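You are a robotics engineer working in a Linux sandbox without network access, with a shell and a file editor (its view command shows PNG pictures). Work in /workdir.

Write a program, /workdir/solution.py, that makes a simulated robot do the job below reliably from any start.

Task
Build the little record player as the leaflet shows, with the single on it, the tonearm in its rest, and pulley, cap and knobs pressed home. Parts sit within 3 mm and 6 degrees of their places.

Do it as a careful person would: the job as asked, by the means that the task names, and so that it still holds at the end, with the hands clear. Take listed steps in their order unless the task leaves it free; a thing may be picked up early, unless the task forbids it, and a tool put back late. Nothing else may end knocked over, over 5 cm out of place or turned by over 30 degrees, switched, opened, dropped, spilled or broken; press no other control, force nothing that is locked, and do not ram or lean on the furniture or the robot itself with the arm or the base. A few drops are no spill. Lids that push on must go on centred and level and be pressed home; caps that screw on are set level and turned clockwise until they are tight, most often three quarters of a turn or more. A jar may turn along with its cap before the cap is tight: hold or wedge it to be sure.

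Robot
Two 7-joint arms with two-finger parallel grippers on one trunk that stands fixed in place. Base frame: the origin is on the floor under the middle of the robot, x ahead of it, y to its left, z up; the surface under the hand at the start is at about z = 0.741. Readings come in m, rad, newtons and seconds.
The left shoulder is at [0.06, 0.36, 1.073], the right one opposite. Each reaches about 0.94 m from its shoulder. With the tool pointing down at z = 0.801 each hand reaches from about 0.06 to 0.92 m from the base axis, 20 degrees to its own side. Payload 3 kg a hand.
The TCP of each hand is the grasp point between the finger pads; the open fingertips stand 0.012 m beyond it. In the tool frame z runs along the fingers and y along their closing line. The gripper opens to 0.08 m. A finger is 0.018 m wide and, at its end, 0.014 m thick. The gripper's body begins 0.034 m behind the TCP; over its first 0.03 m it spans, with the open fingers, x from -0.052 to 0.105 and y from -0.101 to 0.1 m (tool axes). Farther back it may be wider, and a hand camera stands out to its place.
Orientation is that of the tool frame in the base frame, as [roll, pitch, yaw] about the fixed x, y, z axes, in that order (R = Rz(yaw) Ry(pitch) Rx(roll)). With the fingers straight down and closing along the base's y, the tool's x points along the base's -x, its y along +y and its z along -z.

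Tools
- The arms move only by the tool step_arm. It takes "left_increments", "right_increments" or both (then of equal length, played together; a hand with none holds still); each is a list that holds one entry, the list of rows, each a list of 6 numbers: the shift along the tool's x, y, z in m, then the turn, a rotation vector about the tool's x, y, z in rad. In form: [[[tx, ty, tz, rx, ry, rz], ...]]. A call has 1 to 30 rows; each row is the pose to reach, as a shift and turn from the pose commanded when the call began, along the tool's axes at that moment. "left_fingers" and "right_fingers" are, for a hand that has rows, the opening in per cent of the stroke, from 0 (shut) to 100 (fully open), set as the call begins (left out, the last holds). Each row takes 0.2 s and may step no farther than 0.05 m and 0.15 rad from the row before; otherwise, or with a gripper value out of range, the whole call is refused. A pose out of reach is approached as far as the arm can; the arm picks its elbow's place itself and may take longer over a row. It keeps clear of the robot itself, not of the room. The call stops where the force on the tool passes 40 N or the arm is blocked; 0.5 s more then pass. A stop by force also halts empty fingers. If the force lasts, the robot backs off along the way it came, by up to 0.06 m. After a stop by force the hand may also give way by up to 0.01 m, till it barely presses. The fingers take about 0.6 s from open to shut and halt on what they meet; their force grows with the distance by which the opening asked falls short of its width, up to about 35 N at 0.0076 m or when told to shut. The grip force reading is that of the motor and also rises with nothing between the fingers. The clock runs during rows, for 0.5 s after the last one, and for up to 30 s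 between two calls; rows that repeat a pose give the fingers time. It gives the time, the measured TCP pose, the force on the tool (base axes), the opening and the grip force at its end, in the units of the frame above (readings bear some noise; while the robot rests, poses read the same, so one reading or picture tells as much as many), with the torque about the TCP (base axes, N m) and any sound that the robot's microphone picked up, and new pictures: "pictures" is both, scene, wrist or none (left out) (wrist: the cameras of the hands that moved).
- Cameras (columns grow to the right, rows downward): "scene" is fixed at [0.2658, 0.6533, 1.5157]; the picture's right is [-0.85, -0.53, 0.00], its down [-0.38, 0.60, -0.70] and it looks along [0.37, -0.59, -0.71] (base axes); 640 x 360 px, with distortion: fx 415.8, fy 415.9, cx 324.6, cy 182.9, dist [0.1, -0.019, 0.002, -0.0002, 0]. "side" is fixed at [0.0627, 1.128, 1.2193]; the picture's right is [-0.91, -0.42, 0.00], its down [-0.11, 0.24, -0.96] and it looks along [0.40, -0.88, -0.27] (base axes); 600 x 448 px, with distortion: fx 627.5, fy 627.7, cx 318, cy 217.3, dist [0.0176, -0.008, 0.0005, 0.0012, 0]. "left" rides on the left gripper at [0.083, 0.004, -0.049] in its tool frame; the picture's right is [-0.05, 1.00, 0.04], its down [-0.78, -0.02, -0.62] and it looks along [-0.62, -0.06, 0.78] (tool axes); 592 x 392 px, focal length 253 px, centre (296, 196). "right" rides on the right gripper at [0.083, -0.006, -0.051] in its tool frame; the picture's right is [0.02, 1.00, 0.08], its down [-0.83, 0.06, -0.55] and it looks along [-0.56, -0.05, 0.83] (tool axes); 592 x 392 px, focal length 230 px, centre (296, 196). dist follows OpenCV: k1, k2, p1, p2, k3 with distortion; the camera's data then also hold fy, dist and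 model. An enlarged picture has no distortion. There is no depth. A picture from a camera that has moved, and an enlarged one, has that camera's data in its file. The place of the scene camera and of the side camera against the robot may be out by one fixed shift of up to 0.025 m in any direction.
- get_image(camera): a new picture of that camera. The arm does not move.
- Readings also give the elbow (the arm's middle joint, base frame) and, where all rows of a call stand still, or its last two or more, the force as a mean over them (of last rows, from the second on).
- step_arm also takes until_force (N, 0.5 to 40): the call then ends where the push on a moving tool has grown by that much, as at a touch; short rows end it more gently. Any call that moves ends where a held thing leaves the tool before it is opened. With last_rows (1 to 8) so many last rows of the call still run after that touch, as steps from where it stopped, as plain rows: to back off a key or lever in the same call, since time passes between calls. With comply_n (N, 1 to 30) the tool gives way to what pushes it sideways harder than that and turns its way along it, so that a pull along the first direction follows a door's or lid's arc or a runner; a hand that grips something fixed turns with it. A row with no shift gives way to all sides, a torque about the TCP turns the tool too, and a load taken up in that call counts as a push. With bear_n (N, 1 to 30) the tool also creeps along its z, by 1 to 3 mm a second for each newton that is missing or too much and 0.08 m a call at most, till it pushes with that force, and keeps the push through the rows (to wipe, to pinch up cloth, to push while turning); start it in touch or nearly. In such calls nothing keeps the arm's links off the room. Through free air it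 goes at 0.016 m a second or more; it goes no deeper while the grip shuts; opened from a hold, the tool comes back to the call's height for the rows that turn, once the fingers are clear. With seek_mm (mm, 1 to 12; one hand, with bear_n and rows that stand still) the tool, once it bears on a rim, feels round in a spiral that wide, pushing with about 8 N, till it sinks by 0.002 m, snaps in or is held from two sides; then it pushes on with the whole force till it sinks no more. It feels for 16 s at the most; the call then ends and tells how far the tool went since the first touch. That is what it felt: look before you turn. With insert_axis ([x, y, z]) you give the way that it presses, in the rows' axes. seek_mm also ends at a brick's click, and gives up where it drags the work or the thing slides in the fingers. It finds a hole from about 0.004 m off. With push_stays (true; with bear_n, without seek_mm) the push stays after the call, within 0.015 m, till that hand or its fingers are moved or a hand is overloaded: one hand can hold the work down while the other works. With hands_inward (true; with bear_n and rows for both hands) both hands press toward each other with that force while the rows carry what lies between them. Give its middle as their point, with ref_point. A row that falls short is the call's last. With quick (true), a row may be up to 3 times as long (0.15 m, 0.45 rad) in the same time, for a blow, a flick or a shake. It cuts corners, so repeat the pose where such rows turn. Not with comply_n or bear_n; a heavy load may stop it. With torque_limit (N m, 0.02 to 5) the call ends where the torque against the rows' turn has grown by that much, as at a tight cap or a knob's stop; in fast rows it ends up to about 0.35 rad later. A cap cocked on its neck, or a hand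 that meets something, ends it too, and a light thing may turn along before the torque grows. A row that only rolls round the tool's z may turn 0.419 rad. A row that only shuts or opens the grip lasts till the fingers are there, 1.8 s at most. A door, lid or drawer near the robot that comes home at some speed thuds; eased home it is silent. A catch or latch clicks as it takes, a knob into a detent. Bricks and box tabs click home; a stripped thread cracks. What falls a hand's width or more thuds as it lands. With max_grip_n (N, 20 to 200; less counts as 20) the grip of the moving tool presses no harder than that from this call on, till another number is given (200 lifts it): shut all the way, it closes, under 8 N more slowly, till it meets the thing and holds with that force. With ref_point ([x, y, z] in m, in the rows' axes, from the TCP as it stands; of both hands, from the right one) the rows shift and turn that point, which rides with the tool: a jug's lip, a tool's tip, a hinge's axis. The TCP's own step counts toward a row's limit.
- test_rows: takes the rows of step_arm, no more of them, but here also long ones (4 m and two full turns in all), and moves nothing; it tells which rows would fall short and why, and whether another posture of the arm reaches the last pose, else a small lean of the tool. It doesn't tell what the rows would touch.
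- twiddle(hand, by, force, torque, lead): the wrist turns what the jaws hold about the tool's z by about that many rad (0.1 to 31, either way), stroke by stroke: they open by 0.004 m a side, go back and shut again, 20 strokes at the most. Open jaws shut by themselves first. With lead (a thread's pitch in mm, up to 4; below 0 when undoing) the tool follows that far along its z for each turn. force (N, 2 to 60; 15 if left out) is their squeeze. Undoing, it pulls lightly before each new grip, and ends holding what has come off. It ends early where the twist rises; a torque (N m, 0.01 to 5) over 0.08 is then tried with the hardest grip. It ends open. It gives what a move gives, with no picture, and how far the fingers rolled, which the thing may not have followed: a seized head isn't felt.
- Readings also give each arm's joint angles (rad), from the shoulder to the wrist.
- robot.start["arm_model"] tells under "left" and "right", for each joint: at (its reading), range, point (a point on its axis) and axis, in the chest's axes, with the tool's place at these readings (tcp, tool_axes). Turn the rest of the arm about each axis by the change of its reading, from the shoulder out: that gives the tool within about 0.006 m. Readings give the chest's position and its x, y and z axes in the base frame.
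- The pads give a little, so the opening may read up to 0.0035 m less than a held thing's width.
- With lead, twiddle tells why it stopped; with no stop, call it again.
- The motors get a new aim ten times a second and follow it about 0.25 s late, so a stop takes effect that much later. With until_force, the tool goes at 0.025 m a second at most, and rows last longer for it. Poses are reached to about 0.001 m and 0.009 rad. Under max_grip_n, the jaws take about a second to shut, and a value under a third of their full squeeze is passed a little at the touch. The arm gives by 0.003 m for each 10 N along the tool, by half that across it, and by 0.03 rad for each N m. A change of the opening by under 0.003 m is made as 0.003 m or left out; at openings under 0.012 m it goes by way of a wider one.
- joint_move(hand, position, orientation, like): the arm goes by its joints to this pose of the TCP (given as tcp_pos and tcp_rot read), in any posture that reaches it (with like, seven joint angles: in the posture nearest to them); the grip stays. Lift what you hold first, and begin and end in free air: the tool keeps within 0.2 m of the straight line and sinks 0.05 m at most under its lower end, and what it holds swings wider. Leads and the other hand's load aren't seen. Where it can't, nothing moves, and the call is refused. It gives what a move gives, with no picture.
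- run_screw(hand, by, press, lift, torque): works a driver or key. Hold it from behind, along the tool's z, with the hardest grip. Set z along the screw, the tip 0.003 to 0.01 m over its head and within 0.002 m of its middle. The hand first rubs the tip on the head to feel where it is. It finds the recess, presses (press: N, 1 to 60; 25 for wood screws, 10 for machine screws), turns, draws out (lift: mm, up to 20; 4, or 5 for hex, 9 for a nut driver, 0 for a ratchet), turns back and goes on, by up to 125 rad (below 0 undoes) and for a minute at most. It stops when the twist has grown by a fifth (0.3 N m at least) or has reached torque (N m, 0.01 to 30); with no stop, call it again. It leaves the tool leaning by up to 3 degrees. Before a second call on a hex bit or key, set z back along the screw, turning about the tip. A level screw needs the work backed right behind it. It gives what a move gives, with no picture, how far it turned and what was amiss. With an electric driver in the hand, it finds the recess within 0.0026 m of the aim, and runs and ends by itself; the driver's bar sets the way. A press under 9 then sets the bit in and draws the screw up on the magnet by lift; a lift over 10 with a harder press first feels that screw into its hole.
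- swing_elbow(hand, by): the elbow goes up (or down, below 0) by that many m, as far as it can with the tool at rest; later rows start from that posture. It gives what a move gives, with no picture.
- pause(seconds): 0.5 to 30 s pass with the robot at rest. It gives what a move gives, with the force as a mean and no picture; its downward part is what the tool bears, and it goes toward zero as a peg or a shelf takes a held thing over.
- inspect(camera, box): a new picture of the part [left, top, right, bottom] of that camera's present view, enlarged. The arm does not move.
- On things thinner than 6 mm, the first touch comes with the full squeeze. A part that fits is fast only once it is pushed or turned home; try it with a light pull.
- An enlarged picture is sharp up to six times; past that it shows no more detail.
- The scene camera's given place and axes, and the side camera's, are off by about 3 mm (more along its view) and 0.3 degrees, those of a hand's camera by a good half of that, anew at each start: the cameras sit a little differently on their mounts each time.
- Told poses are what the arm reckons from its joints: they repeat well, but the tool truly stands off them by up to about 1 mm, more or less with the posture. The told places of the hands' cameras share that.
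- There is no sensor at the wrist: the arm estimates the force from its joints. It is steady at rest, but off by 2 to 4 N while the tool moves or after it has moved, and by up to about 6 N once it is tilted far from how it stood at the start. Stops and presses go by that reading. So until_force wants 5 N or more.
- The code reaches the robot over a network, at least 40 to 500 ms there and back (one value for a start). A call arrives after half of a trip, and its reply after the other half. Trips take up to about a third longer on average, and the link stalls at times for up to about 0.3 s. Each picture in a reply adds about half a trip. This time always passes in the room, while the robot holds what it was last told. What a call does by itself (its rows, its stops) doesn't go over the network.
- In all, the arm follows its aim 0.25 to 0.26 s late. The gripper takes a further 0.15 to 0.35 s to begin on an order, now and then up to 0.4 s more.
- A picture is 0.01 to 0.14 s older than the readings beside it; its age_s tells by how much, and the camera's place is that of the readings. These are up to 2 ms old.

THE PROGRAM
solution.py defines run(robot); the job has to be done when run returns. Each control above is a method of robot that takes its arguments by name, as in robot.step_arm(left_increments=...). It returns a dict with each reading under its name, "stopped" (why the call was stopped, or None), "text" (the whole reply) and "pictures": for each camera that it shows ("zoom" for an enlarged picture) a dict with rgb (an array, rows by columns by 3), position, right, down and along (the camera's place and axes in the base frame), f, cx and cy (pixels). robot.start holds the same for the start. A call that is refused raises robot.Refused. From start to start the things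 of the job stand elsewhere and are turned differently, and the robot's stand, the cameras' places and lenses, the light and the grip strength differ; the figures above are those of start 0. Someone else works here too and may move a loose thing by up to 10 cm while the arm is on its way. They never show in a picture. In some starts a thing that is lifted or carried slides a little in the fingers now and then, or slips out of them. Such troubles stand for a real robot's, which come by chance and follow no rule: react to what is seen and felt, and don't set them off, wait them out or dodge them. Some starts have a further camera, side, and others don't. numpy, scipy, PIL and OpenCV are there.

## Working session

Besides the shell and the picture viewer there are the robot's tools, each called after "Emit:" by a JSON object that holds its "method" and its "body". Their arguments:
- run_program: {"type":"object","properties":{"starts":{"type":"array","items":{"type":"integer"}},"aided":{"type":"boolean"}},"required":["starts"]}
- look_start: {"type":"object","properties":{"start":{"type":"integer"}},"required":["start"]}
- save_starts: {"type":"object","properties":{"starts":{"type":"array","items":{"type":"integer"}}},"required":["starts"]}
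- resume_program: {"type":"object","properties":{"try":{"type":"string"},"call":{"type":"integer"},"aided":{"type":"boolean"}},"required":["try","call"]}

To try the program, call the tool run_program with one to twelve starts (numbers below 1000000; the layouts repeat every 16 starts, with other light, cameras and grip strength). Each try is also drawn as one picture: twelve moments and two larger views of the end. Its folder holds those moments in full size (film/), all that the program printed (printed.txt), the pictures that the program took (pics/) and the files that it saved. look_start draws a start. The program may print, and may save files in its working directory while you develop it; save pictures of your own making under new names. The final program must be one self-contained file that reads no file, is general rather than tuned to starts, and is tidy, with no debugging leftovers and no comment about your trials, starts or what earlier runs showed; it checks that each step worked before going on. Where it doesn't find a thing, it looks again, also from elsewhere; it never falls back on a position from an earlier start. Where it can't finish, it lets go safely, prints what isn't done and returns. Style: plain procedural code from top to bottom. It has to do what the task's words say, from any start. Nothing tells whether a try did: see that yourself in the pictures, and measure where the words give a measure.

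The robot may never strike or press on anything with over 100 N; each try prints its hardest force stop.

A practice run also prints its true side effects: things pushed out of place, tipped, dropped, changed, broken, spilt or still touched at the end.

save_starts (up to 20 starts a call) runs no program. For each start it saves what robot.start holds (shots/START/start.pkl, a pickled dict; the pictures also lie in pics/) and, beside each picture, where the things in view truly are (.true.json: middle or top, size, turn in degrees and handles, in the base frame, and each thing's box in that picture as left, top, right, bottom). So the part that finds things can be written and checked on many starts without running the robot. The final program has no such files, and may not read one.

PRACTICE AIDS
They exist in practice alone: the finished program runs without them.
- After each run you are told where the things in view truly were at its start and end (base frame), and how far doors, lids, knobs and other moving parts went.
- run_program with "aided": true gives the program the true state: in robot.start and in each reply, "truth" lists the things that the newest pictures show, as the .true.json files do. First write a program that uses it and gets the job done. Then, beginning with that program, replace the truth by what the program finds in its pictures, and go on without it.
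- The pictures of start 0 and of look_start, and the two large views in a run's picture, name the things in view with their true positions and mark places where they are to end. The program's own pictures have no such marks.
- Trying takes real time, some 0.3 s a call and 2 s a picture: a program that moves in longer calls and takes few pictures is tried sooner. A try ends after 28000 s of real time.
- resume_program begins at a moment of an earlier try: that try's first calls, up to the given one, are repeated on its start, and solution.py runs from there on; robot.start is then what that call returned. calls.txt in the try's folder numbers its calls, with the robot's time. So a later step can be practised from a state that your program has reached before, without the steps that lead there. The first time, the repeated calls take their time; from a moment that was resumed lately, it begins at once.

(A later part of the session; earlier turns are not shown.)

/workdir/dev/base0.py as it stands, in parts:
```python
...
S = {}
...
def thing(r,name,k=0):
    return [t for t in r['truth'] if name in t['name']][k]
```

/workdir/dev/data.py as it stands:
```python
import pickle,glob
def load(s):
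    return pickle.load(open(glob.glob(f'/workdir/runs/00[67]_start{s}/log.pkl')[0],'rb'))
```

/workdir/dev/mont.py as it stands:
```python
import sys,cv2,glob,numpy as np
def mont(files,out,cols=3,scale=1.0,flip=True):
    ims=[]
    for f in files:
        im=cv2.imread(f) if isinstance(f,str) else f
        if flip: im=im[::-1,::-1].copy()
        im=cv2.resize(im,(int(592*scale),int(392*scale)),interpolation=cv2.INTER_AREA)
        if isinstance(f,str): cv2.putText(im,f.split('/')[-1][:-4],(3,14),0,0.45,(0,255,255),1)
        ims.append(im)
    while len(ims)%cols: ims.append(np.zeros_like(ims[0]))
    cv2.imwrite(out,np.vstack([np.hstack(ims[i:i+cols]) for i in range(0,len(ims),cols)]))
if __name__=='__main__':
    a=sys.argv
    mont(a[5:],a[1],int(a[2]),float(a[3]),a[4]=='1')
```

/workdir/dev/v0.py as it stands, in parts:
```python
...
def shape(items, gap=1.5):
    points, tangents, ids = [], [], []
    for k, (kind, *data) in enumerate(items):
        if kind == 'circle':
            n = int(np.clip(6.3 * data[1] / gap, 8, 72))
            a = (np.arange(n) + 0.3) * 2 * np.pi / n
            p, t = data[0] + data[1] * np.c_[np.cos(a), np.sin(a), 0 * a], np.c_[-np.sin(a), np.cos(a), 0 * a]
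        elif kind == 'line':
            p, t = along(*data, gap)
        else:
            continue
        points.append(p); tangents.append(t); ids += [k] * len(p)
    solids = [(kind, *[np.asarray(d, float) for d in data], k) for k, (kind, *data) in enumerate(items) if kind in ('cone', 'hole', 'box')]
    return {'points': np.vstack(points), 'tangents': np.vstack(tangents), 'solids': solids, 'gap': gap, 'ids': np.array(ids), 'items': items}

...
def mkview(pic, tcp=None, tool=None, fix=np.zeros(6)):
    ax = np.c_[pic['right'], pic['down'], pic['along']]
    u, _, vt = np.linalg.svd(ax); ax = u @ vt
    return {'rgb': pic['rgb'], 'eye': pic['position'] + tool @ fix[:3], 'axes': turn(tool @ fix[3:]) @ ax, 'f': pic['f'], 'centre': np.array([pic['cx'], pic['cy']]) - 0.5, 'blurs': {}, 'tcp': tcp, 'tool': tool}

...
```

View /workdir/view/m.png

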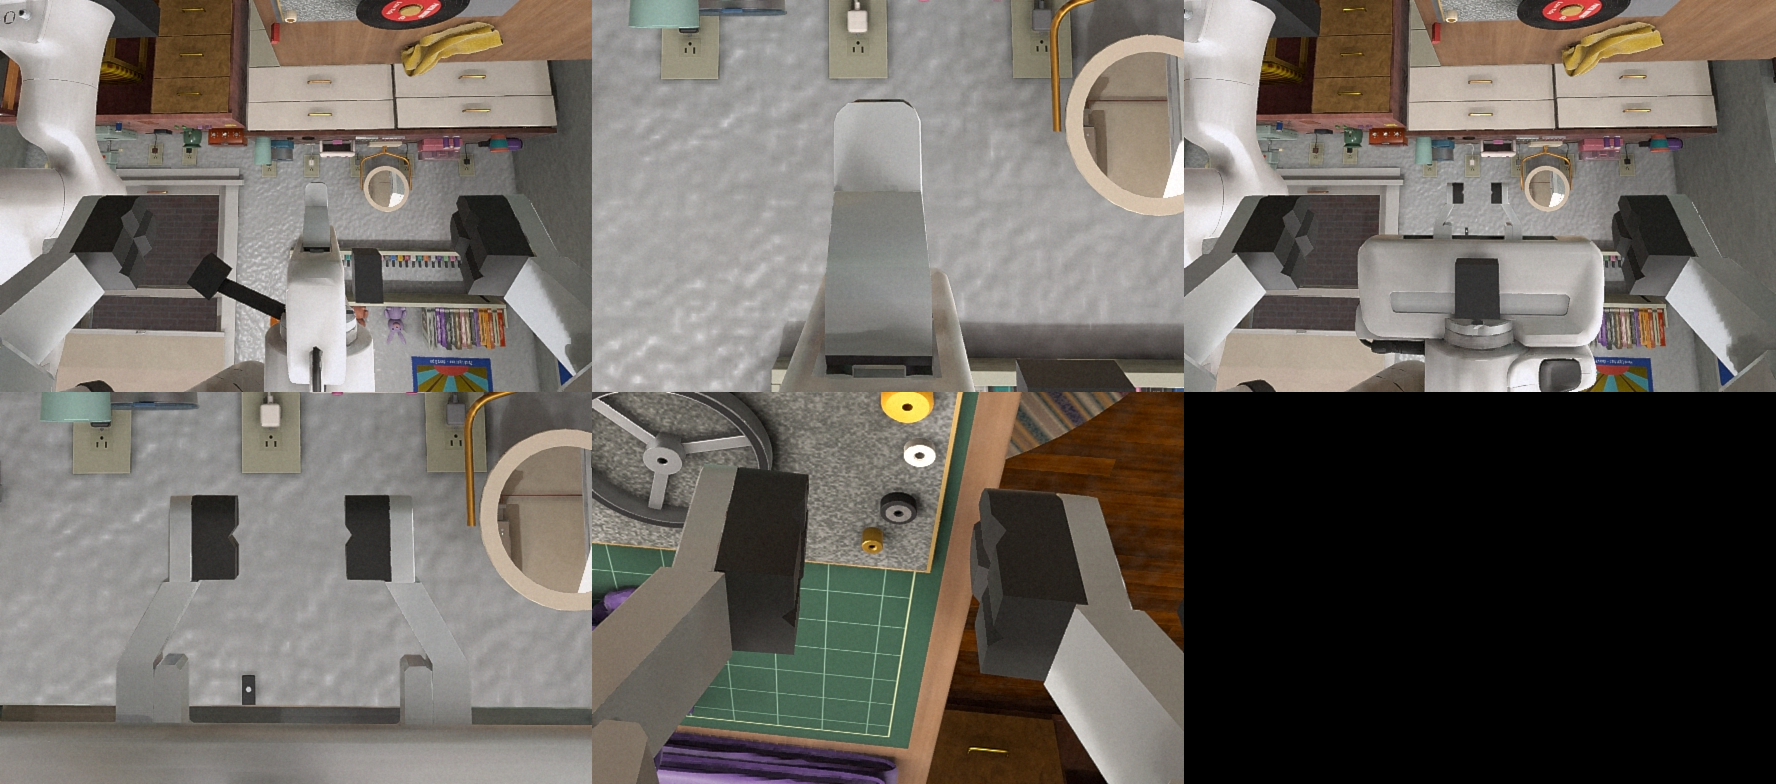

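```bash
cd /workdir; cat > src/10_shapes.py <<'E'
"""Builds the record player in the leaflet's order.

Every part is found by laying its outline over pictures from the hand cameras. It is then gripped,
measured again in the fingers, lowered onto its pin by feel and looked at in its seat.
Outlines are in the kit's nominal millimetres; all else is in metres, with poses as 4 x 4 frames.
"""
import itertools

import cv2
import numpy as np
from scipy.optimize import least_squares
from scipy.spatial.transform import Rotation

UP = np.array([0.0, 0.0, 1.0])
SIDES = {'left': 1, 'right': -1}

# What has been measured so far in this run: readings, cameras, the kit's scale and where things are.
WORLD = {}


# ---------------------------------------------------------------- frames

def unit(vector):
    return vector / (np.linalg.norm(vector, axis=-1, keepdims=True) + 1e-12)


def wrapped(angle):
    return (angle + np.pi) % (2 * np.pi) - np.pi


def circling(count, span=2 * np.pi):
    return np.arange(count) * span / count


def turn(vector):
    return cv2.Rodrigues(np.array(vector, float))[0]


def yawed(angle):
    return turn(UP * angle)


def frame(place=(0, 0, 0), axes=np.eye(3)):
    pose = np.eye(4)
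    pose[:3, :3], pose[:3, 3] = axes, place
    return pose


def shifted(pose, by):
    return frame(pose[:3, 3] + by, pose[:3, :3])


def placed(pose, points):
    return np.asarray(points) @ pose[:3, :3].T + pose[:3, 3]


def relative(base, pose):
    return np.linalg.solve(base, pose)


def apart(first, second):
    """Distance between two poses, seen from above."""
    return np.linalg.norm(first[:2, 3] - second[:2, 3])


def tilt(pose):
    return np.arccos(np.clip(pose[2, 2], -1, 1))


def heading(pose):
    return np.arctan2(-pose[0, 1], pose[1, 1])


def pointing(yaw, lean=0.0):
    """Tool axes with the fingers down; at yaw 0 the camera looks ahead, and a lean over 0 raises it."""
    return yawed(yaw) @ np.diag([-1.0, 1.0, -1.0]) @ turn([0, lean, 0])


# ---------------------------------------------------------------- the kit

def circle(radius, z, at=(0, 0)):
    return [('circle', (*at, z), radius)]


def lathe(outline, bore=(), at=(0, 0)):
    """A turned body from the (radius, height) points of its outside and of its bore."""
    items = []
    for sort, points in (('cone', outline), ('hole', bore)):
        items += [('circle', (*at, z), r) for r, z in points]
        items += [(sort, (*at, z0), (*at, z1), r0, r1) for (r0, z0), (r1, z1) in zip(points, points[1:]) if z1 > z0]
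    return items


def pin(at, radius, height, tip, collar=None):
    foot = [(collar[0], 0), collar, (radius, collar[1])] if collar else [(radius, 0)]
    return lathe(foot + [(radius, height - tip), (radius - tip, height)], at=at)


def polygon(points):
    return [('line', a, b) for a, b in zip(points, points[1:] + points[:1])]


def rectangle(x0, y0, x1, y1, z):
    return polygon([(x0, y0, z), (x1, y0, z), (x1, y1, z), (x0, y1, z)])


def prism(profile, y0, y1):
    near, far = ([(x, y, z) for x, z in profile] for y in (y0, y1))
    return polygon(near) + polygon(far) + [('line', a, b) for a, b in zip(near, far)]


def block(x0, y0, z0, x1, y1, z1):
    return [('box', (x0, y0, z0), (x1, y1, z1))] + prism([(x0, z0), (x1, z0), (x1, z1), (x0, z1)], y0, y1)


def repeated(items, count):
    return [(sort, *(yawed(angle) @ p for p in points)) for angle in circling(count) for sort, *points in items]


def along(a, b, gap):
    count = int(np.clip(round(np.linalg.norm(b - a) / gap), 1, 60))
    return a + np.outer((np.arange(count) + 0.5) / count, b - a), np.tile(unit(b - a), (count, 1))


def around(count):
    return np.c_[np.cos(circling(count)), np.sin(circling(count)), np.zeros(count)]


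def shape(items, gap=1.5):
    """Edge points with their tangents, the solids that hide them, and convex lumps for the height map."""
    strokes, solids, lumps = [], [], []
    for sort, *data in items:
        data = [np.asarray(d, float) for d in data]
        if sort == 'circle':
            ring = around(int(np.clip(6.3 * data[1] / gap, 8, 120)))
            strokes.append((data[0] + data[1] * ring, np.cross(UP, ring)))
        if sort == 'line':
            strokes.append(along(*data, gap))
        if sort in ('cone', 'hole', 'box'):
            solids.append((sort, *data))
        if sort == 'cone':
            ring = around(16) if data[0][2] != data[1][2] else around(16)[:, [0, 2, 1]]
            lumps.append(np.vstack([data[0] + data[2] * ring, data[1] + data[3] * ring]))
        if sort == 'box':
            lumps.append(np.array(list(itertools.product(*zip(*data)))))
        if sort == 'lump':
            lumps.append(np.array(data))
    points, tangents = map(np.vstack, zip(*strokes))
    return {'points': points, 'tangents': tangents, 'solids': solids, 'lumps': lumps, 'gap': gap}


SHAPES = {
    'board': shape(rectangle(-410, -165, 410, 165, 0) + rectangle(-406, -161, 406, 161, 0)
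                   + [('box', (-410, -165, -10), (410, 165, 0))], 6),
    'plinth': shape(rectangle(-140, -105, 140, 105, 0) + [('box', (-145, -110, -46), (145, 110, 0))]
                    + circle(25, 0, (-40, 0)) + pin((-40, 0), 3.5, 39.6, 1.9) + pin((106, 66), 3, 53, 1.2)
                    + pin((32, 72), 2.5, 21, 1, (6, 8)) + pin((54.8, 75), 2, 14, 0.9, (4.7, 3))
                    + pin((52.3, -86), 3, 12.8, 1.2, (5.8, 2.2)) + pin((-120, -86), 3, 12.8, 1.2, (5.8, 2.2))
                    + block(93.5, -34, 0, 118, -15.3, 8.7) + rectangle(96.3, -31, 115.3, -18, 8.7)),
    'ring': shape(lathe([(12, -3.6), (12, 3.5), (11.6, 4)], [(3.85, -3.2), (3.85, 3), (4.85, 4)])),
    'pulley': shape(lathe([(6.4, -9.5), (7, -8.9), (7, 8.9), (6.4, 9.5)], [(3.1, -9.5), (2.1, -8.5), (2.1, 2.5)])
                    + circle(7, 2.5)),
    'idler': shape(lathe([(15, -4.6), (15, 4.4), (14.6, 5)], [(2.85, -5), (2.85, 3.8), (4.05, 5)]) + circle(10.5, 5.1)),
    'platter': shape(circle(84.6, 8) + circle(83.3, 8) + circle(76.9, 8) + circle(75.4, 8)
                     + lathe([(15.7, -8), (15.7, 8)], [(3.9, -8), (3.9, 8)])
                     + repeated(rectangle(15, -6, 75, 6, -2)[::2], 3)
                     + repeated([('lump', (15, -6, -2), (75, -6, -2), (75, 6, -2), (15, 6, -2))], 3)
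                     + repeated([('lump', (75, -10, 8), (85, -11, -8), (85, 11, -8), (75, 10, 8))], 24), 3),
    'adaptor': shape(lathe([(18.7, -6.5), (18.7, 2.5), (15.5, 6.5)], [(3.85, -6.5), (3.85, 6.5)])),
    'single': shape(lathe([(87.4, -1), (87.4, 1)], [(19.15, -1), (19.15, 1)]) + circle(45.1, 1.1), 3),
    'rest': shape(prism([(-9, -20), (9, -20), (9, 20), (6.8, 20), (4, 16), (4, 13), (-4, 13), (-4, 16), (-6.8, 20),
                         (-9, 20)], -6, 6)
                  + [('box', (-9, -6, -20), (9, 6, 13))]
                  + [('box', (x0, -6, 13), (x1, 6, z)) for x0, x1, z in
                     ((-9, -4, 16), (-9, -5.4, 18), (-9, -6.8, 20), (4, 9, 16), (5.4, 9, 18), (6.8, 9, 20))]),
    'pillar': shape(lathe([(10.55, -15), (11, -14.5), (11, 14.5), (10.55, 15)],
                          [(4.35, -15), (3.35, -14), (3.35, 14), (4.35, 15)])),
    'tonearm': shape(lathe([(9.75, -6.8), (9.75, 6.8)], [(3.3, -6.8), (3.3, 6.8)])
                     + lathe([(9.55, -3.2), (9.55, 3.2), (2.5, 3.2), (2.5, 14), (1.5, 15.1)], at=(0, 33))
                     + [('cone', (0, -127, 0), (0, -9.5, 0), 3.3, 3.3), ('cone', (0, 9.5, 0), (0, 24, 0), 3.3, 3.3)]
                     + block(-7.5, -155, -0.4, 7.5, -126.8, 3) + rectangle(7.5, -146.3, 19.5, -142.5, 3.2)[:3]),
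    'cap': shape(lathe([(8, -7.7), (8, 4.9), (5, 8)], [(4.2, -7.7), (3.1, -6.8), (3.1, 2)]) + circle(8, 3)),
    'weight': shape(lathe([(8.55, -7), (9, -6.5), (9, 6.5), (8.55, 7)], [(3.8, -7), (2.8, -6), (2.8, 6), (3.8, 7)])),
    'knob': shape(lathe([(10.9, -8), (10.9, 7), (10, 8)], [(4.2, -8), (3.1, -7), (3.1, 3)]) + circle(7.8, 8.25)),
}
E
cat > src/20_map.py <<'E'


# ---------------------------------------------------------------- height map

MAP_CORNER, MAP_CELL, MAP_SIZE = np.array([0.0, -0.9]), 0.0015, (800, 1200)


def cells(points):
    index = np.rint((points[..., :2] - MAP_CORNER) / MAP_CELL).astype(np.int32)
    return np.clip(index, 0, np.array(MAP_SIZE, np.int32) - 1)


def height_at(heights, points):
    index = cells(points)
    return heights[index[..., 0], index[..., 1]]


def lumps(kind, pose):
    return [placed(pose, WORLD['scale'] * lump) for lump in SHAPES[kind]['lumps']]


def height_map(*left_out):
    """The top of whatever is known to stand at each spot of the table."""
    heights = np.full(MAP_SIZE, WORLD['table'], np.float32)
    standing = [thing for thing in WORLD['things'] if all(thing is not other for other in left_out)]
    for lump in sorted((lump for t in standing for lump in lumps(t['kind'], t['pose'])), key=lambda p: p[:, 2].max()):
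        cv2.fillConvexPoly(heights, cv2.convexHull(cells(lump)[:, ::-1].copy()), float(lump[:, 2].max()))
    return heights
E
cat > src/30_vision.py <<'E'


# ---------------------------------------------------------------- outlines in pictures

RAY_STEPS = np.array([0.4, 0.9, 1.6, 2.6, 4, 6, 8.5, 11.5, 15, 19, 24, 30, 38, 48, 60])


def within(solids, points):
    solid, hollow = np.zeros((2,) + points.shape[:-1], bool)
    for sort, a, b, *radii in solids:
        if sort == 'box':
            solid |= ((points > a + 0.06) & (points < b - 0.06)).all(-1)
            continue
        length = np.linalg.norm(b - a)
        height = (points - a) @ ((b - a) / length)
        out = np.sqrt(np.maximum(((points - a) ** 2).sum(-1) - height ** 2, 0))
        out -= radii[0] + (radii[1] - radii[0]) * height / length
        if sort == 'cone':
            solid |= (height > 0) & (height < length) & (out < -0.06)
        else:
            hollow |= (height > -0.01) & (height < length + 0.01) & (out < 0.06)
    return solid & ~hollow


def outline(kind, pose, eye):
    """Edge and silhouette points of a thing that it does not hide itself, with their tangents, in its own frame."""
    model = SHAPES[kind]
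    eye = (eye - pose[:3, 3]) @ pose[:3, :3] / WORLD['scale']
    strokes = [(model['points'], model['tangents'])]
    for sort, a, b, *radii in model['solids']:
        length = np.linalg.norm(b - a)
        if sort != 'cone' or length < 1.4:
            continue
        axis = (b - a) / length
        height = (eye - a) @ axis
        out = eye - a - height * axis
        cosine = (radii[0] + (radii[1] - radii[0]) * height / length) / (np.linalg.norm(out) + 1e-9)
        if abs(cosine) < 0.9:
            for way in (turn(axis * side * np.arccos(cosine)) @ unit(out) for side in (-1, 1)):
                strokes.append(along(a + radii[0] * way, b + radii[1] * way, model['gap']))
    points, tangents = map(np.vstack, zip(*strokes))
    rays = unit(eye - points)
    seen = ~within(model['solids'], points[:, None] + rays[:, None] * RAY_STEPS[:, None]).any(1)
    seen &= np.abs((rays * tangents).sum(1)) < 0.97
    return WORLD['scale'] * points[seen], tangents[seen]


def project(view, points):
    local = (points - view['pose'][:3, 3]) @ view['pose'][:3, :3]
    return view['centre'] + view['f'] * local[..., :2] / np.maximum(local[..., 2:], 0.005)


def sample(image, spots):
    rows = spots.reshape(-1, spots.shape[-2], 2).astype(np.float32)
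    values = cv2.remap(image, rows, None, cv2.INTER_LINEAR, borderMode=cv2.BORDER_REPLICATE)
    return values.reshape(spots.shape[:-1] + image.shape[2:])


def blurred(view, sigma):
    """The picture with its dark tones spread, so that edges in shadow count as well."""
    return cv2.GaussianBlur(20 * cv2.sqrt(view['rgb'] + np.float32(12)), (0, 0), sigma)


def in_sight(view, points, heights):
    """Which points are in the picture, and neither behind the fingers nor behind another thing."""
    seen = sample(view['open'], project(view, points)) > 250
    if heights is not None:
        rays = unit(view['pose'][:3, 3] - points)
        for step in RAY_STEPS[4:] / 1000:
            ahead = points + step * rays
            seen &= height_at(heights, ahead) < ahead[..., 2] + 0.001
    return seen


def drawn(view, kind, pose, heights):
    """A thing's visible outline: the points in its frame, and their spots and normals in the picture."""
    points, tangents = outline(kind, pose, view['pose'][:3, 3])
    seen = in_sight(view, placed(pose, points), heights)
    spots = project(view, placed(pose, points[seen]))
    ways = unit(project(view, placed(pose, points[seen] + 1e-4 * tangents[seen])) - spots)
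    return points[seen], spots, ways[:, ::-1] * [-1, 1], seen.mean()


def edge_field(image):
    """Each pixel's edge direction as a doubled angle, with a length from 0 (plain) to 1 (a clear edge)."""
    dx, dy = (cv2.Scharr(image, cv2.CV_32F, *order, scale=1 / 32) for order in ((1, 0), (0, 1)))
    xx, xy, yy = (np.einsum('ijk,ijk->ij', a, b) for a, b in ((dx, dx), (dx, dy), (dy, dy)))
    return np.dstack([xx - yy, 2 * xy]) / (xx + yy + np.float32(16))[..., None]


def agreement(kind, pose, views, heights=None):
    """How well the pictures show this outline, from about 0 (by chance) to 1."""
    total, weight = 0.0, 0.0
    for view in views:
        _, spots, normals, share = drawn(view, kind, pose, heights)
        if len(spots) > 3:
            doubled = np.c_[normals[:, 0] ** 2 - normals[:, 1] ** 2, 2 * normals[:, 0] * normals[:, 1]]
            total += share * (sample(view['edges'], spots) * doubled).sum(1).mean()
            weight += share
    return total / max(weight, 0.03 if kind in ('board', 'plinth') else 0.2 * len(views))


def nearest_edges(view, spots, normals, width):
    """For each spot, the clearest edge within width pixels along its normal, and how clear that is."""
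    step = max(0.5, width / 12)
    sigma = max(0.8, 1.2 * step)
    offsets = np.arange(-np.ceil(width / step) - 2, np.ceil(width / step) + 2.1) * step
    beside = np.array([-1.8, 0, 1.8])[:, None, None] * sigma * (normals[:, ::-1] * [1, -1])[:, None, None]
    profile = sample(blurred(view, sigma), spots[:, None, None] + offsets[:, None] * normals[:, None, None] + beside)
    profile = profile.mean(1)
    slope = np.linalg.norm(profile[:, 2:] - profile[:, :-2], axis=2) / (2 * step) * np.hypot(sigma, 0.7)
    before, here, after = slope[:, :-2], slope[:, 1:-1], slope[:, 2:]
    clear = here ** 2 / (here ** 2 + 25) * np.sqrt(here / (here.max(1, keepdims=True) + 1e-6))
    clear *= (here >= before) & (here > after)
    best = np.arange(len(spots)), (clear * np.exp(-1.5 * (offsets[2:-2] / width) ** 2)).argmax(1)
    fraction = np.clip(0.5 * (after - before)[best] / np.maximum((2 * here - before - after)[best], 1e-6), -1, 1)
    return spots + (offsets[2:-2][best[1]] + step * fraction)[:, None] * normals, clear[best]


def fit(kind, pose, views, reach, play, heights=None):
    """Moves an outline onto the pictures' edges from up to reach away.

    play tells how far the pose may be off: three shifts and three turns, in the base's axes.
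    """
    change, stiffness = np.zeros(6), np.diag(np.maximum(play, 1e-6) ** -2.0)
    fitted = pose
    for span in np.geomspace(reach, 0.0006, 4 + int(reach > 0.0025) + 2 * int(reach > 0.006)):
        slopes, errors, weights = [], [], []
        for view in views:
            points, spots, normals, _ = drawn(view, kind, fitted, heights)
            if len(points) < 4:
                continue
            points = placed(fitted, points)
            width = max(span * view['f'] / np.median((points - view['pose'][:3, 3]) @ view['pose'][:3, 2]), 2.0)
            found, clear = nearest_edges(view, spots, normals, width)
            motions = list(np.eye(3)) + [np.cross(axis, points - fitted[:3, 3]) for axis in np.eye(3)]
            moved = np.stack([project(view, points + 1e-6 * motion) - spots for motion in motions], 1) / 1e-6
            slopes.append((moved * normals[:, None]).sum(2) / (0.3 * width))
            errors.append(((spots - found) * normals).sum(1) / (0.3 * width))
            weights.append(0.2 * clear)
        if not slopes:
            break
        slopes, errors, weights, step = np.vstack(slopes), np.concatenate(errors), np.concatenate(weights), np.zeros(6)
        for power in (1, 1, 2, 2, 2, 2):
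            trust = weights / (1 + (errors + slopes @ step) ** 2) ** power
            step = -np.linalg.solve(slopes.T * trust @ slopes + stiffness, slopes.T @ (trust * errors) + stiffness @ change)
        change += step
        fitted = frame(pose[:3, 3] + change[:3], turn(change[3:]) @ pose[:3, :3])
    return fitted


def sweep(view, guesses, half, cell, heights=None):
    """Slides outlines, given as (kind, pose) over one spot, up to half to each side of it.

    Returns for each a map of its agreement by shift in x and y, and a map of the share of it that is in sight.
    """
    eye, centre = view['pose'][:3, 3], guesses[0][1][:3, 3]
    stencils = []
    for kind, pose in guesses:
        points, tangents = outline(kind, pose, eye)
        ends = placed(pose, np.stack([points, points + 1e-4 * tangents])) - eye
        ends = ((eye + ends * (centre[2] - eye[2]) / ends[..., 2:] - centre) / cell)[..., :2]
        stencils.append((np.rint(ends[0]).astype(int), unit(ends[1] - ends[0])))
    margin = max(np.abs(spots).max() for spots, _ in stencils)
    steps = cell * np.arange(-round(half / cell) - margin, round(half / cell) + margin + 1)
    grid = centre + np.dstack(np.meshgrid(steps, steps, [0.0], indexing='ij'))
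    sigma = max(0.7, 0.8 * cell * view['f'] / np.linalg.norm(centre - eye))
    seen = in_sight(view, grid, heights).astype(np.float32)
    field = edge_field(sample(blurred(view, sigma), project(view, grid))) * seen[..., None]
    maps = []
    for spots, ways in stencils:
        stencil = np.zeros((2 * margin + 1, 2 * margin + 1, 3), np.float32)
        values = np.c_[ways[:, 0] ** 2 - ways[:, 1] ** 2, -2 * ways[:, 0] * ways[:, 1], np.ones(len(ways))]
        np.add.at(stencil, tuple((spots + margin).T), values / len(ways))
        maps.append((cv2.matchTemplate(field, stencil[..., :2].copy(), cv2.TM_CCORR),
                     cv2.matchTemplate(seen, stencil[..., 2].copy(), cv2.TM_CCORR)))
    return np.array(maps).swapaxes(0, 1)
E
cat > dev/off.py <<'E'
"""offline helpers: load src pieces, make views from logged data"""
import glob,sys,pickle,time
import numpy as np
for f in sorted(glob.glob('/workdir/src/[0-9]*.py')): exec(compile(open(f).read(),f,'exec'))
from data import load
from mont import mont
NAMES={'record player plinth':'plinth','idler wheel':'idler','white bearing ring':'ring','spoked platter':'platter','yellow single adaptor':'adaptor','vinyl single':'single','arm pillar':'pillar','red arm rest':'rest','tonearm':'tonearm','brass counterweight':'weight','motor pulley':'pulley','steel pivot cap':'cap','cream knob':'knob','record player leaflet':'leaflet','record player project board':'board'}
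def mk(l):
    tag,hand,(t,R),pic,width=l[:5]
    v=view_of(pic,frame(t,R),width,np.eye(4)); v['tag']=tag; v['hand']=hand
    return v
def setup(T):
    sc=T[0]['size'][0]/290*0.5+[t for t in T if 'board' in t['name']][0]['size'][0]/820*0.5
    out=[]
    for t in T:
        k=NAMES.get(t['name'])
        if k in(None,'leaflet'): continue
        c=np.array(t['centre']); R=yawed(np.radians(t['yaw']))
        if k=='plinth': c[2]=t['foot_top_z'][0]+46*sc
        if k=='board': c[2]=t['foot_top_z'][0]+10*sc; WORLD['table']=t['foot_top_z'][0]
        if k=='tonearm': c=c+R@np.array([-6,56.5,-3])*sc
        out.append({'kind':k,'pose':frame(c,R),'t':t})
    WORLD['scale']=sc; WORLD['things']=[]
    return out
def overlay(v,items,heights=None,z=1):
    im=cv2.resize(v['rgb'][...,::-1].copy(),None,fx=z,fy=z,interpolation=cv2.INTER_CUBIC)
    cs,_=cv2.findContours(255-v['open'],cv2.RETR_LIST,cv2.CHAIN_APPROX_SIMPLE); cv2.drawContours(im,[c*z for c in cs],-1,(255,128,0),1)
    for k,p in items:
        _,sp,n,_=drawn(v,k,p,heights)
        if len(sp)<2: continue
        g=(sample(v['edges'],sp)*np.c_[n[:,0]**2-n[:,1]**2,2*n[:,0]*n[:,1]]).sum(1)
        for a,b in zip(sp,g): cv2.circle(im,tuple((((a+.5)*z-.5)*16).astype(int)),13,(0,255,0) if b>0.4 else (0,0,255),-1,cv2.LINE_AA,4)
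    return im
E
cat > src/35_camera.py <<'E'


# ---------------------------------------------------------------- hand cameras

# A finger in the tool's frame (mm), as convex lumps of (half width, inner face, outer face, z) from the pad's face.
FINGER = [[(5.5, 0, 14.5, 12), (9, 0, 14.5, 8), (9, 0, 14.5, -6.5)],
          [(9.5, 8, 14.5, -6.5), (10.5, 14, 26, -24)],
          [(10.5, 10, 26, -23), (10.5, 10, 26, -36)]]


def finger_lumps(opening):
    return [np.array([(way * x, side * (500 * opening + y), z) for x, *faces, z in lump for y in faces
                      for way in (-1, 1)]) / 1000 for lump in FINGER for side in (-1, 1)]


def cover(view, points):
    """Marks the part of a picture that a convex lump hides."""
    hull = cv2.convexHull(np.rint(project(view, points)).astype(np.int32))
    cv2.fillConvexPoly(view['open'], hull, 0)
    cv2.polylines(view['open'], [hull], True, 0, 2 + int(0.012 * view['f']))


def view_of(picture, tool, opening, correction):
    left, _, right = np.linalg.svd(np.c_[picture['right'], picture['down'], picture['along']])
    view = {'rgb': picture['rgb'], 'pose': frame(picture['position'], left @ right) @ correction, 'tool': tool,
            'f': picture['f'], 'centre': np.array([picture['cx'], picture['cy']]) - 0.5,
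            'open': np.zeros(picture['rgb'].shape[:2], np.uint8)}
    view['edges'] = edge_field(blurred(view, 1.0))
    view['open'][3:-3, 3:-3] = 255
    body = np.array(list(itertools.product((-0.024, 0.024), (-0.102, 0.102), (-0.034, -0.07))))
    for lump in finger_lumps(opening) + [body]:
        cover(view, placed(tool, lump))
    return view
E
cat > dev/t_big.py <<'E'
from off import *
def peak(score,half,cell):
    g,i,j=np.unravel_index(score.argmax(),score.shape); n=round(half/cell)
    return g,np.array([i-n,j-n,0])*cell,score.max()
ims=[]
for s in range(97,112):
    T,L=load(s); TT=setup(T); true={t['kind']:t for t in TT}
    V=[mk(l) for l in L if l[0]=='over']
    sc=WORLD['scale']; WORLD['scale']=0.00096; t0=time.time()
    G=[('plinth',frame((0.62,0,0.795),yawed(a))) for a in circling(120)]
    out=[]
    for v in V:
        sco,sh=sweep(v,G,0.35,0.005)
        g,d,b=peak(sco,0.35,0.005); p=shifted(G[g][1],d)
        p=fit('plinth',p,[v],0.012,(.02,.02,.03,0,0,.1))
        out.append('%.2f %.2f err %s yaw %.1f'%(b,agreement('plinth',p,[v]),((p-true['plinth']['pose'])[:3,3]*1000).round(),np.degrees(wrapped(heading(p)-heading(true['plinth']['pose'])))))
        if s==97: ims.append(overlay(v,[('plinth',p),('board',true['board']['pose'])],z=2)); print(v['tool'].round(2))
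    print(s,out,round(time.time()-t0,1))
mont(ims,'view/m.png',2,1.6)
E
python dev/t_big.py
```

```text
[[-0.96 -0.   -0.29  0.57]
 [-0.    1.    0.    0.17]
 [ 0.29  0.   -0.96  1.17]
 [ 0.    0.    0.    1.  ]]
[[-0.96  0.   -0.3   0.57]
 [ 0.    1.    0.   -0.23]
 [ 0.3   0.   -0.96  1.18]
 [ 0.    0.    0.    1.  ]]
97 ['0.47 0.69 err [-2.  2.  9.] yaw 0.3', '0.50 0.64 err [-4. -8. 10.] yaw 0.3'] 2.5Traceback (most recent call last):
  File "/workdir/dev/t_big.py", line 7, in <module>
    T,L=load(s); TT=setup(T); true={t['kind']:t for t in TT}
                    ~~~~~^^^
  File "/workdir/dev/off.py", line 13, in setup
    sc=T[0]['size'][0]/290*0.5+[t for t in T if 'board' in t['name']][0]['size'][0]/820*0.5
                               ~~~~~~~~~~~~~~~~~~~~~~~~~~~~~~~~~~~~~~^^^
IndexError: list index out of range
```

```bash
cd /workdir; cat > dev/data.py <<'E'
import pickle,glob,json
def truth(s):
    T=[]
    for f in glob.glob(f'/workdir/shots/{s%16}/pics/*.true.json'):
        for t in json.load(open(f))['things']:
            if 'size' in t and not any(t['name']==u['name'] and abs(t['centre'][0]-u['centre'][0])+abs(t['centre'][1]-u['centre'][1])<0.01 for u in T): T.append(t)
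    return T
def load(s):
    T,L=pickle.load(open(glob.glob(f'/workdir/runs/00[67]_start{s}/log.pkl')[0],'rb'))
    names=[t['name'] for t in T]
    return T+[t for t in truth(s) if t['name'] not in names],L
E
python dev/t_big.py | tail -15; python -c "
import sys; sys.path.insert(0,'dev')
from data import *
for s in range(97,112):
    T,L=load(s); print(s,len([t for t in T if 'leaflet' not in t['name']]),end='; ')"
```

```text
97 ['0.47 0.69 err [-2.  2.  9.] yaw 0.3', '0.50 0.64 err [-4. -8. 10.] yaw 0.3'] 2.5
98 ['0.35 0.65 err [  7.  -3. -20.] yaw -0.1', '0.44 0.57 err [  5.   4. -14.] yaw -0.3'] 2.5
99 ['0.53 0.68 err [-4.  1.  9.] yaw -0.0', '0.56 0.65 err [-3. -5.  5.] yaw -0.2'] 2.5
100 ['0.50 0.62 err [ 1. -2. -4.] yaw 0.2', '0.50 0.65 err [  6.   1. -13.] yaw -0.2'] 2.6
101 ['0.55 0.66 err [ 3.  0. -4.] yaw 0.4', '0.47 0.67 err [-0.  2.  0.] yaw 0.5'] 2.5
102 ['0.52 0.65 err [-2.  8. 15.] yaw -0.3', '0.52 0.64 err [-3. -8. 11.] yaw -0.1'] 2.5
103 ['0.35 0.70 err [  5.  -5. -15.] yaw -0.0', '0.36 0.57 err [  4.   6. -12.] yaw -0.0'] 2.5
104 ['0.53 0.69 err [ 0. -4. -8.] yaw -0.3', '0.49 0.62 err [ -0.   4. -14.] yaw -0.5'] 2.5
105 ['0.42 0.65 err [  6.  -3. -16.] yaw -0.1', '0.51 0.56 err [ 1.  2. -5.] yaw -0.5'] 2.5
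106 ['0.46 0.61 err [ -2.  -8. -11.] yaw -0.2', '0.36 0.75 err [  1.   2. -16.] yaw -0.4'] 2.5
107 ['0.56 0.69 err [-6.  6. 12.] yaw -0.0', '0.51 0.65 err [-3. -7. 10.] yaw -0.1'] 2.5
108 ['0.55 0.70 err [-3.  5.  5.] yaw 0.2', '0.50 0.67 err [ 0. -0.  6.] yaw 0.5'] 2.5
109 ['0.44 0.61 err [-11.   5.  16.] yaw -0.1', '0.40 0.59 err [-11. -10.  18.] yaw -0.1'] 2.6
110 ['0.32 0.69 err [  1.  -2. -13.] yaw 0.3', '0.37 0.51 err [ 1. -1.  1.] yaw -0.1'] 2.6
111 ['0.48 0.68 err [-10.   0.  17.] yaw -0.3', '0.48 0.62 err [-11. -13.  15.] yaw -0.8'] 2.5
97 15; 98 15; 99 15; 100 16; 101 15; 102 15; 103 15; 104 15; 105 15; 106 15; 107 15; 108 16; 109 15; 110 15; 111 15; 
```

```bash
cd /workdir; cat > dev/t_big.py <<'E'
from off import *
def peak(score,half,cell):
    g,i,j=np.unravel_index(score.argmax(),score.shape); n=round(half/cell)
    m=score.max(0).copy(); r=int(0.06/cell); m[max(0,i-r):i+r,max(0,j-r):j+r]=0
    return g,np.array([i-n,j-n,0])*cell,score.max(),m.max()
for s in range(97,112):
    T,L=load(s); TT=setup(T); true={t['kind']:t for t in TT}
    print([t['name'] for t in T if t['name'] not in NAMES] or '',end='')
    V=[mk(l) for l in L if l[0]=='over']; sc=WORLD['scale']; t0=time.time()
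    P=true['plinth']['pose'][:3,3]; out=[]
    WORLD['things']=[true['plinth']]; H=height_map()
    for kind,z,angles,cell,half in(('board',-46,circling(180,np.pi),0.005,0.15),('platter',-38,circling(20,2.094),0.003,0.5),('single',-10,[0],0.003,0.5)):
        G=[(kind,frame(P+UP*z*sc,yawed(a))) for a in angles]
        sco,sh=sum(sweep(v,G,half,cell,H) for v in V); sco=sco/np.maximum(sh,1)
        g,d,b,b2=peak(sco,half,cell); p=shifted(G[g][1],d)
        p=fit(kind,p,V,0.008,(.02,.02,.002,0,0,.1),H)
        out.append('%s %.2f/%.2f %.2f e%.0f'%(kind,b,b2,agreement(kind,p,V,H),apart(p,true[kind]['pose'])*1000))
    print(s,out,round(time.time()-t0,1))
E
python dev/t_big.py
```

```text
97 ['board 0.74/0.61 0.74 e1', 'platter 0.61/0.33 0.68 e3', 'single 0.87/0.34 0.86 e3'] 2.1
98 ['board 0.78/0.43 0.81 e1', 'platter 0.61/0.37 0.65 e1', 'single 0.83/0.35 0.84 e1'] 2.1
99 ['board 0.80/0.56 0.81 e1', 'platter 0.62/0.36 0.65 e6', 'single 0.91/0.33 0.90 e3'] 2.1
['duster']100 ['board 0.66/0.49 0.69 e7', 'platter 0.63/0.29 0.59 e5', 'single 0.83/0.37 0.82 e4'] 2.1
101 ['board 0.65/0.45 0.72 e5', 'platter 0.51/0.33 0.52 e2', 'single 0.82/0.32 0.77 e4'] 2.1
102 ['board 0.77/0.47 0.74 e5', 'platter 0.60/0.33 0.63 e2', 'single 0.84/0.35 0.84 e2'] 2.2
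103 ['board 0.82/0.45 0.84 e3', 'platter 0.61/0.35 0.67 e5', 'single 0.89/0.31 0.88 e1'] 2.1
104 ['board 0.65/0.38 0.73 e1', 'platter 0.53/0.32 0.54 e1', 'single 0.90/0.29 0.89 e3'] 2.0
105 ['board 0.80/0.45 0.81 e1', 'platter 0.57/0.34 0.59 e4', 'single 0.87/0.36 0.85 e2'] 2.0
106 ['board 0.70/0.45 0.75 e1', 'platter 0.57/0.31 0.56 e1', 'single 0.87/0.30 0.86 e2'] 2.1
107 ['board 0.69/0.45 0.76 e1', 'platter 0.61/0.34 0.64 e3', 'single 0.90/0.31 0.90 e3'] 2.1
['duster']108 ['board 0.78/0.52 0.80 e5', 'platter 0.61/0.36 0.64 e0', 'single 0.92/0.34 0.91 e4'] 2.1
109 ['board 0.65/0.39 0.68 e2', 'platter 0.61/0.34 0.59 e5', 'single 0.79/0.33 0.78 e2'] 2.1
110 ['board 0.64/0.39 0.75 e0', 'platter 0.57/0.33 0.58 e3', 'single 0.89/0.33 0.89 e0'] 2.1
111 ['board 0.81/0.56 0.82 e7', 'platter 0.59/0.33 0.58 e6', 'single 0.81/0.33 0.81 e6'] 2.2
```

```bash
cd /workdir; cat > dev/t_small.py <<'E'
from off import *
def lying(yaw,angle=np.pi/2): return yawed(yaw)@turn([0,angle,0])
G0=[(k,np.eye(3)) for k in('ring','idler','adaptor','pillar','cap','weight','knob','pulley')]+[('rest',yawed(a)) for a in circling(12,np.pi)]+[(k,lying(a)) for k in('pulley','pillar') for a in circling(12,np.pi)]+[(k,lying(a,0.7)) for k in('ring','idler','knob') for a in circling(8)]
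def spots(V,H):
    z=WORLD['table']+0.014; cell=0.001; half=0.06; found=[]
    for v in V:
        for x in np.arange(0.24,0.97,0.12):
            for y in np.arange(-0.72,0.73,0.12):
                c=np.array([x,y,z])
                if not in_sight(v,c+0.05*around(8),H).any() or unit(v['pose'][:3,3]-c)[2]<0.7: continue
                G=[(k,frame(c,R)) for k,R in G0]
                sco,sh=sweep(v,G,half,cell,H); sco=sco/np.maximum(sh,0.8)
                best=sco.max(0)
                for i,j in np.argwhere((best==cv2.dilate(best,np.ones((21,21),np.uint8)))&(best>0.3)):
                    g=sco[:,i,j].argmax(); found.append((best[i,j],G[g][0],shifted(G[g][1],np.array([i-60,j-60,0])*cell),v))
    return found
R={}
for s in map(int,sys.argv[1:]):
    T,L=load(s); TT=setup(T); true={t['kind']:t for t in TT}
    V=[mk(l) for l in L if l[0]=='survey']; t0=time.time()
    WORLD['things']=[true[k] for k in('board','plinth','platter','single')]; H=height_map()
    F=sorted(spots(V,H),key=lambda f:-f[0]); S=[]
    for f in F:
        if any(apart(f[2],g[2])<0.016 for g in S): continue
        sc=sorted([max([g[0] for g in F if g[3] is v and apart(g[2],f[2])<0.012]+[0.25]) for v in V if v is f[3] or in_sight(v,f[2][:3,3]+0.012*around(6),H).all()])[::-1]
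        S.append((np.mean(sc[:3]),f[1],f[2],len(sc)))
    S.sort(key=lambda f:-f[0]); o=[]; seen=set()
    for r,(a,k,p,n) in enumerate(S):
        m=[i for i,t in enumerate(TT) if t['kind'] not in('board','plinth','platter','single','tonearm') and apart(t['pose'],p)<0.012]
        if m: seen.add(m[0]); tk=TT[m[0]]['kind']; o.append('%d:%s%s %.2f/%d'%(r,tk[:4],'' if tk==k else '>'+k[:4],a,n))
        elif r<16: o.append('(%s%.2f)'%('arm' if apart(p,true['tonearm']['pose'])<0.17 and abs(relative(true['tonearm']['pose'],p)[0,3])<0.03 else '',a))
    print(s,' '.join(o),'MISS',[t['kind'] for i,t in enumerate(TT) if i not in seen and t['kind'] not in('board','plinth','platter','single','tonearm')],len(S),round(time.time()-t0),flush=True)
E
(OMP_NUM_THREADS=1 python dev/t_small.py 97 98 99 100 101 102 103 > /tmp/a.txt &  OMP_NUM_THREADS=1 python dev/t_small.py 104 105 106 107 108 109 110 111 > /tmp/b.txt; wait); cat /tmp/a.txt /tmp/b.txt
```

```text
97 0:ring 0.94/3 1:idle>ring 0.93/3 2:adap 0.91/3 3:weig 0.89/1 4:knob 0.76/3 5:pill 0.76/2 (arm0.76) 7:cap>pull 0.70/3 (0.69) (0.69) 10:knob 0.68/3 (arm0.68) (0.67) (0.67) (0.66) (0.66) 27:rest>pull 0.61/3 44:pull>ring 0.57/3 MISS [] 555 33
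98 0:idle>ring 0.96/3 1:adap 0.93/3 2:cap>pull 0.92/1 3:weig 0.87/2 4:knob 0.86/3 5:knob 0.86/4 6:pill 0.81/4 (arm0.81) (arm0.72) 9:rest 0.70/4 (0.69) 11:ring>knob 0.68/3 (0.68) (0.67) (0.67) (0.67) 29:pull>ring 0.63/6 MISS [] 578 32
99 0:ring 0.97/2 1:adap 0.93/4 2:idle>ring 0.92/3 3:weig 0.91/3 4:knob 0.86/4 5:knob 0.84/3 (arm0.81) 7:cap>pull 0.74/4 (0.72) (arm0.68) 10:rest>pull 0.67/4 (0.65) (0.64) (arm0.63) 14:pull>ring 0.63/4 (arm0.62) 24:pill 0.60/4 MISS [] 623 37
100 0:idle>ring 0.96/4 1:ring 0.96/4 2:knob 0.94/2 3:adap 0.94/3 4:knob 0.92/4 5:weig>cap 0.90/5 (arm0.84) (0.79) (0.78) (arm0.77) 10:pill 0.76/4 (0.75) 12:cap>pull 0.73/3 (0.72) (0.72) (0.71) 63:rest>pull 0.58/3 68:pull 0.58/3 MISS [] 567 37
101 0:ring 0.96/7 1:adap 0.95/4 2:idle>ring 0.94/2 3:knob 0.91/3 4:knob 0.83/3 5:cap 0.79/3 (arm0.79) 7:weig>cap 0.79/3 8:pill>ring 0.74/3 (arm0.74) (0.68) (0.67) (0.65) (0.65) (0.64) (0.64) 30:rest>pull 0.60/3 32:pull>pill 0.59/2 MISS [] 606 34
102 0:idle>ring 0.96/3 1:ring 0.96/8 2:adap 0.94/4 3:weig 0.90/3 4:knob 0.85/1 5:pill 0.82/5 (arm0.80) (arm0.71) (0.71) (0.70) (0.69) (0.69) 12:knob 0.68/1 13:cap 0.66/2 (0.66) (0.65) 39:pull>knob 0.58/4 50:rest 0.57/4 MISS [] 636 39
103 0:idle>ring 0.94/4 1:adap 0.93/3 2:weig 0.92/3 3:knob 0.92/6 4:ring 0.92/3 5:knob 0.84/3 (arm0.83) 7:cap 0.80/6 (arm0.74) (0.70) (0.69) (0.68) (arm0.67) (0.67) (0.66) (0.66) 53:pill 0.60/1 65:pull>ring 0.59/3 71:rest>pull 0.59/4 MISS [] 644 32
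104 0:ring 0.94/4 1:idle>ring 0.92/5 2:adap 0.92/4 3:weig 0.91/5 4:knob 0.88/3 5:knob 0.86/3 (arm0.77) 7:pill 0.77/4 8:cap>pull 0.73/2 (arm0.73) (0.69) (0.65) (0.65) (0.65) (0.64) (0.64) 64:rest>pull 0.57/4 81:pull>knob 0.55/4 MISS [] 651 37
105 0:idle>ring 0.94/3 1:adap 0.93/4 2:ring 0.90/4 3:weig 0.88/2 4:knob 0.87/4 5:knob 0.84/5 (arm0.79) 7:pill 0.73/2 8:cap>pull 0.72/2 (arm0.68) (0.68) (0.65) 12:rest>pull 0.64/3 (0.64) (0.64) (0.62) 27:pull>ring 0.61/4 MISS [] 699 35
106 0:ring 0.96/3 1:adap 0.93/5 2:knob 0.89/4 3:weig>cap 0.88/2 4:idle>weig 0.83/2 5:knob>pull 0.80/5 (arm0.79) (arm0.78) (0.72) 9:pill 0.70/3 (0.67) (0.66) (0.66) (0.66) 14:cap>pull 0.65/2 (0.65) 16:rest>pill 0.64/5 53:pull>cap 0.59/3 MISS [] 648 36
107 0:idle>pill 0.95/4 1:ring>pill 0.94/4 2:weig 0.92/4 3:adap 0.91/3 4:knob 0.90/4 (arm0.84) 6:knob 0.84/3 7:pill 0.82/4 (arm0.75) 9:cap>pull 0.71/3 (0.71) (arm0.69) 12:rest>pill 0.66/3 (0.66) (0.64) (0.63) 18:pull>ring 0.62/3 MISS [] 518 33
108 0:idle>ring 0.94/4 1:ring 0.93/2 2:adap 0.93/4 3:weig 0.92/3 4:knob 0.83/4 5:knob 0.79/3 6:cap>pull 0.75/3 (arm0.75) 8:pill 0.72/2 (arm0.70) 10:knob>pill 0.70/4 (arm0.68) (0.68) (0.68) (0.67) (0.67) 35:pull>ring 0.61/3 61:rest>ring 0.58/4 MISS [] 595 35
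109 0:ring 0.96/4 1:idle>ring 0.95/8 2:adap 0.91/4 3:knob 0.90/3 4:weig 0.87/4 5:knob 0.85/3 (arm0.82) 7:cap>pull 0.77/3 (arm0.70) (0.70) (0.65) (0.63) (0.62) (0.61) (0.60) (0.60) 23:pull>ring 0.59/3 52:rest>pull 0.55/5 MISS ['pillar'] 646 40
110 0:ring 0.96/4 1:idle>ring 0.95/4 2:knob 0.94/2 3:adap 0.92/4 (arm0.85) (arm0.83) 6:knob 0.81/2 (arm0.77) 8:pill 0.77/4 (0.76) (0.73) (0.72) (0.72) (0.71) (0.71) (0.71) 16:cap>pull 0.71/3 53:pull>cap 0.64/5 62:rest>pill 0.61/4 199:weig>cap 0.48/1 MISS [] 678 36
111 0:adap 0.95/4 1:ring 0.94/3 2:knob 0.94/7 3:idle>ring 0.94/3 4:knob 0.91/3 5:weig 0.87/3 (arm0.84) (arm0.78) 8:pill>ring 0.76/2 (0.75) (0.75) 11:cap>pull 0.75/5 (0.75) (arm0.71) (0.70) (0.70) 49:rest>pull 0.58/3 85:pull 0.53/3 MISS [] 571 32
```

```bash
cd /workdir; cat > dev/t_patch.py <<'E'
from off import *
rows=[]
for s in (97,100,104,109,110,106):
    T,L=load(s); TT=setup(T); V=[mk(l) for l in L if l[0]=='survey']; r=[];r2=[]
    for k in('pulley','cap','rest','pillar','weight'):
        t=[t for t in TT if t['kind']==k][0]; c=t['pose'][:3,3]
        vs=sorted([v for v in V if in_sight(v,c+0.012*around(6),None).all()],key=lambda v:-unit(v['pose'][:3,3]-c)[2])
        for v in (vs+[None,None])[:2]:
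            if v is None: r.append(np.zeros((60,60,3),np.uint8)); r2.append(r[-1]); continue
            st=np.arange(-30,30)*0.001; grid=c+np.dstack(np.meshgrid(st,st,[0.],indexing='ij'))
            r.append(sample(v['rgb'],project(v,grid))[...,::-1])
            f=edge_field(sample(blurred(v,1.0),project(v,grid)))
            r2.append(cv2.cvtColor(np.dstack([(np.arctan2(f[...,1],f[...,0])%(2*np.pi))*28.6,np.full((60,60),255),np.hypot(f[...,0],f[...,1])*255]).astype(np.uint8),cv2.COLOR_HSV2BGR))
    rows+=[np.hstack(r)]+([np.hstack(r2)] if s in(97,100) else [])
cv2.imwrite('view/m.png',cv2.resize(np.vstack(rows),None,fx=2.6,fy=2.6,interpolation=cv2.INTER_CUBIC))
E
python dev/t_patch.py
```

```text
(no output)
```

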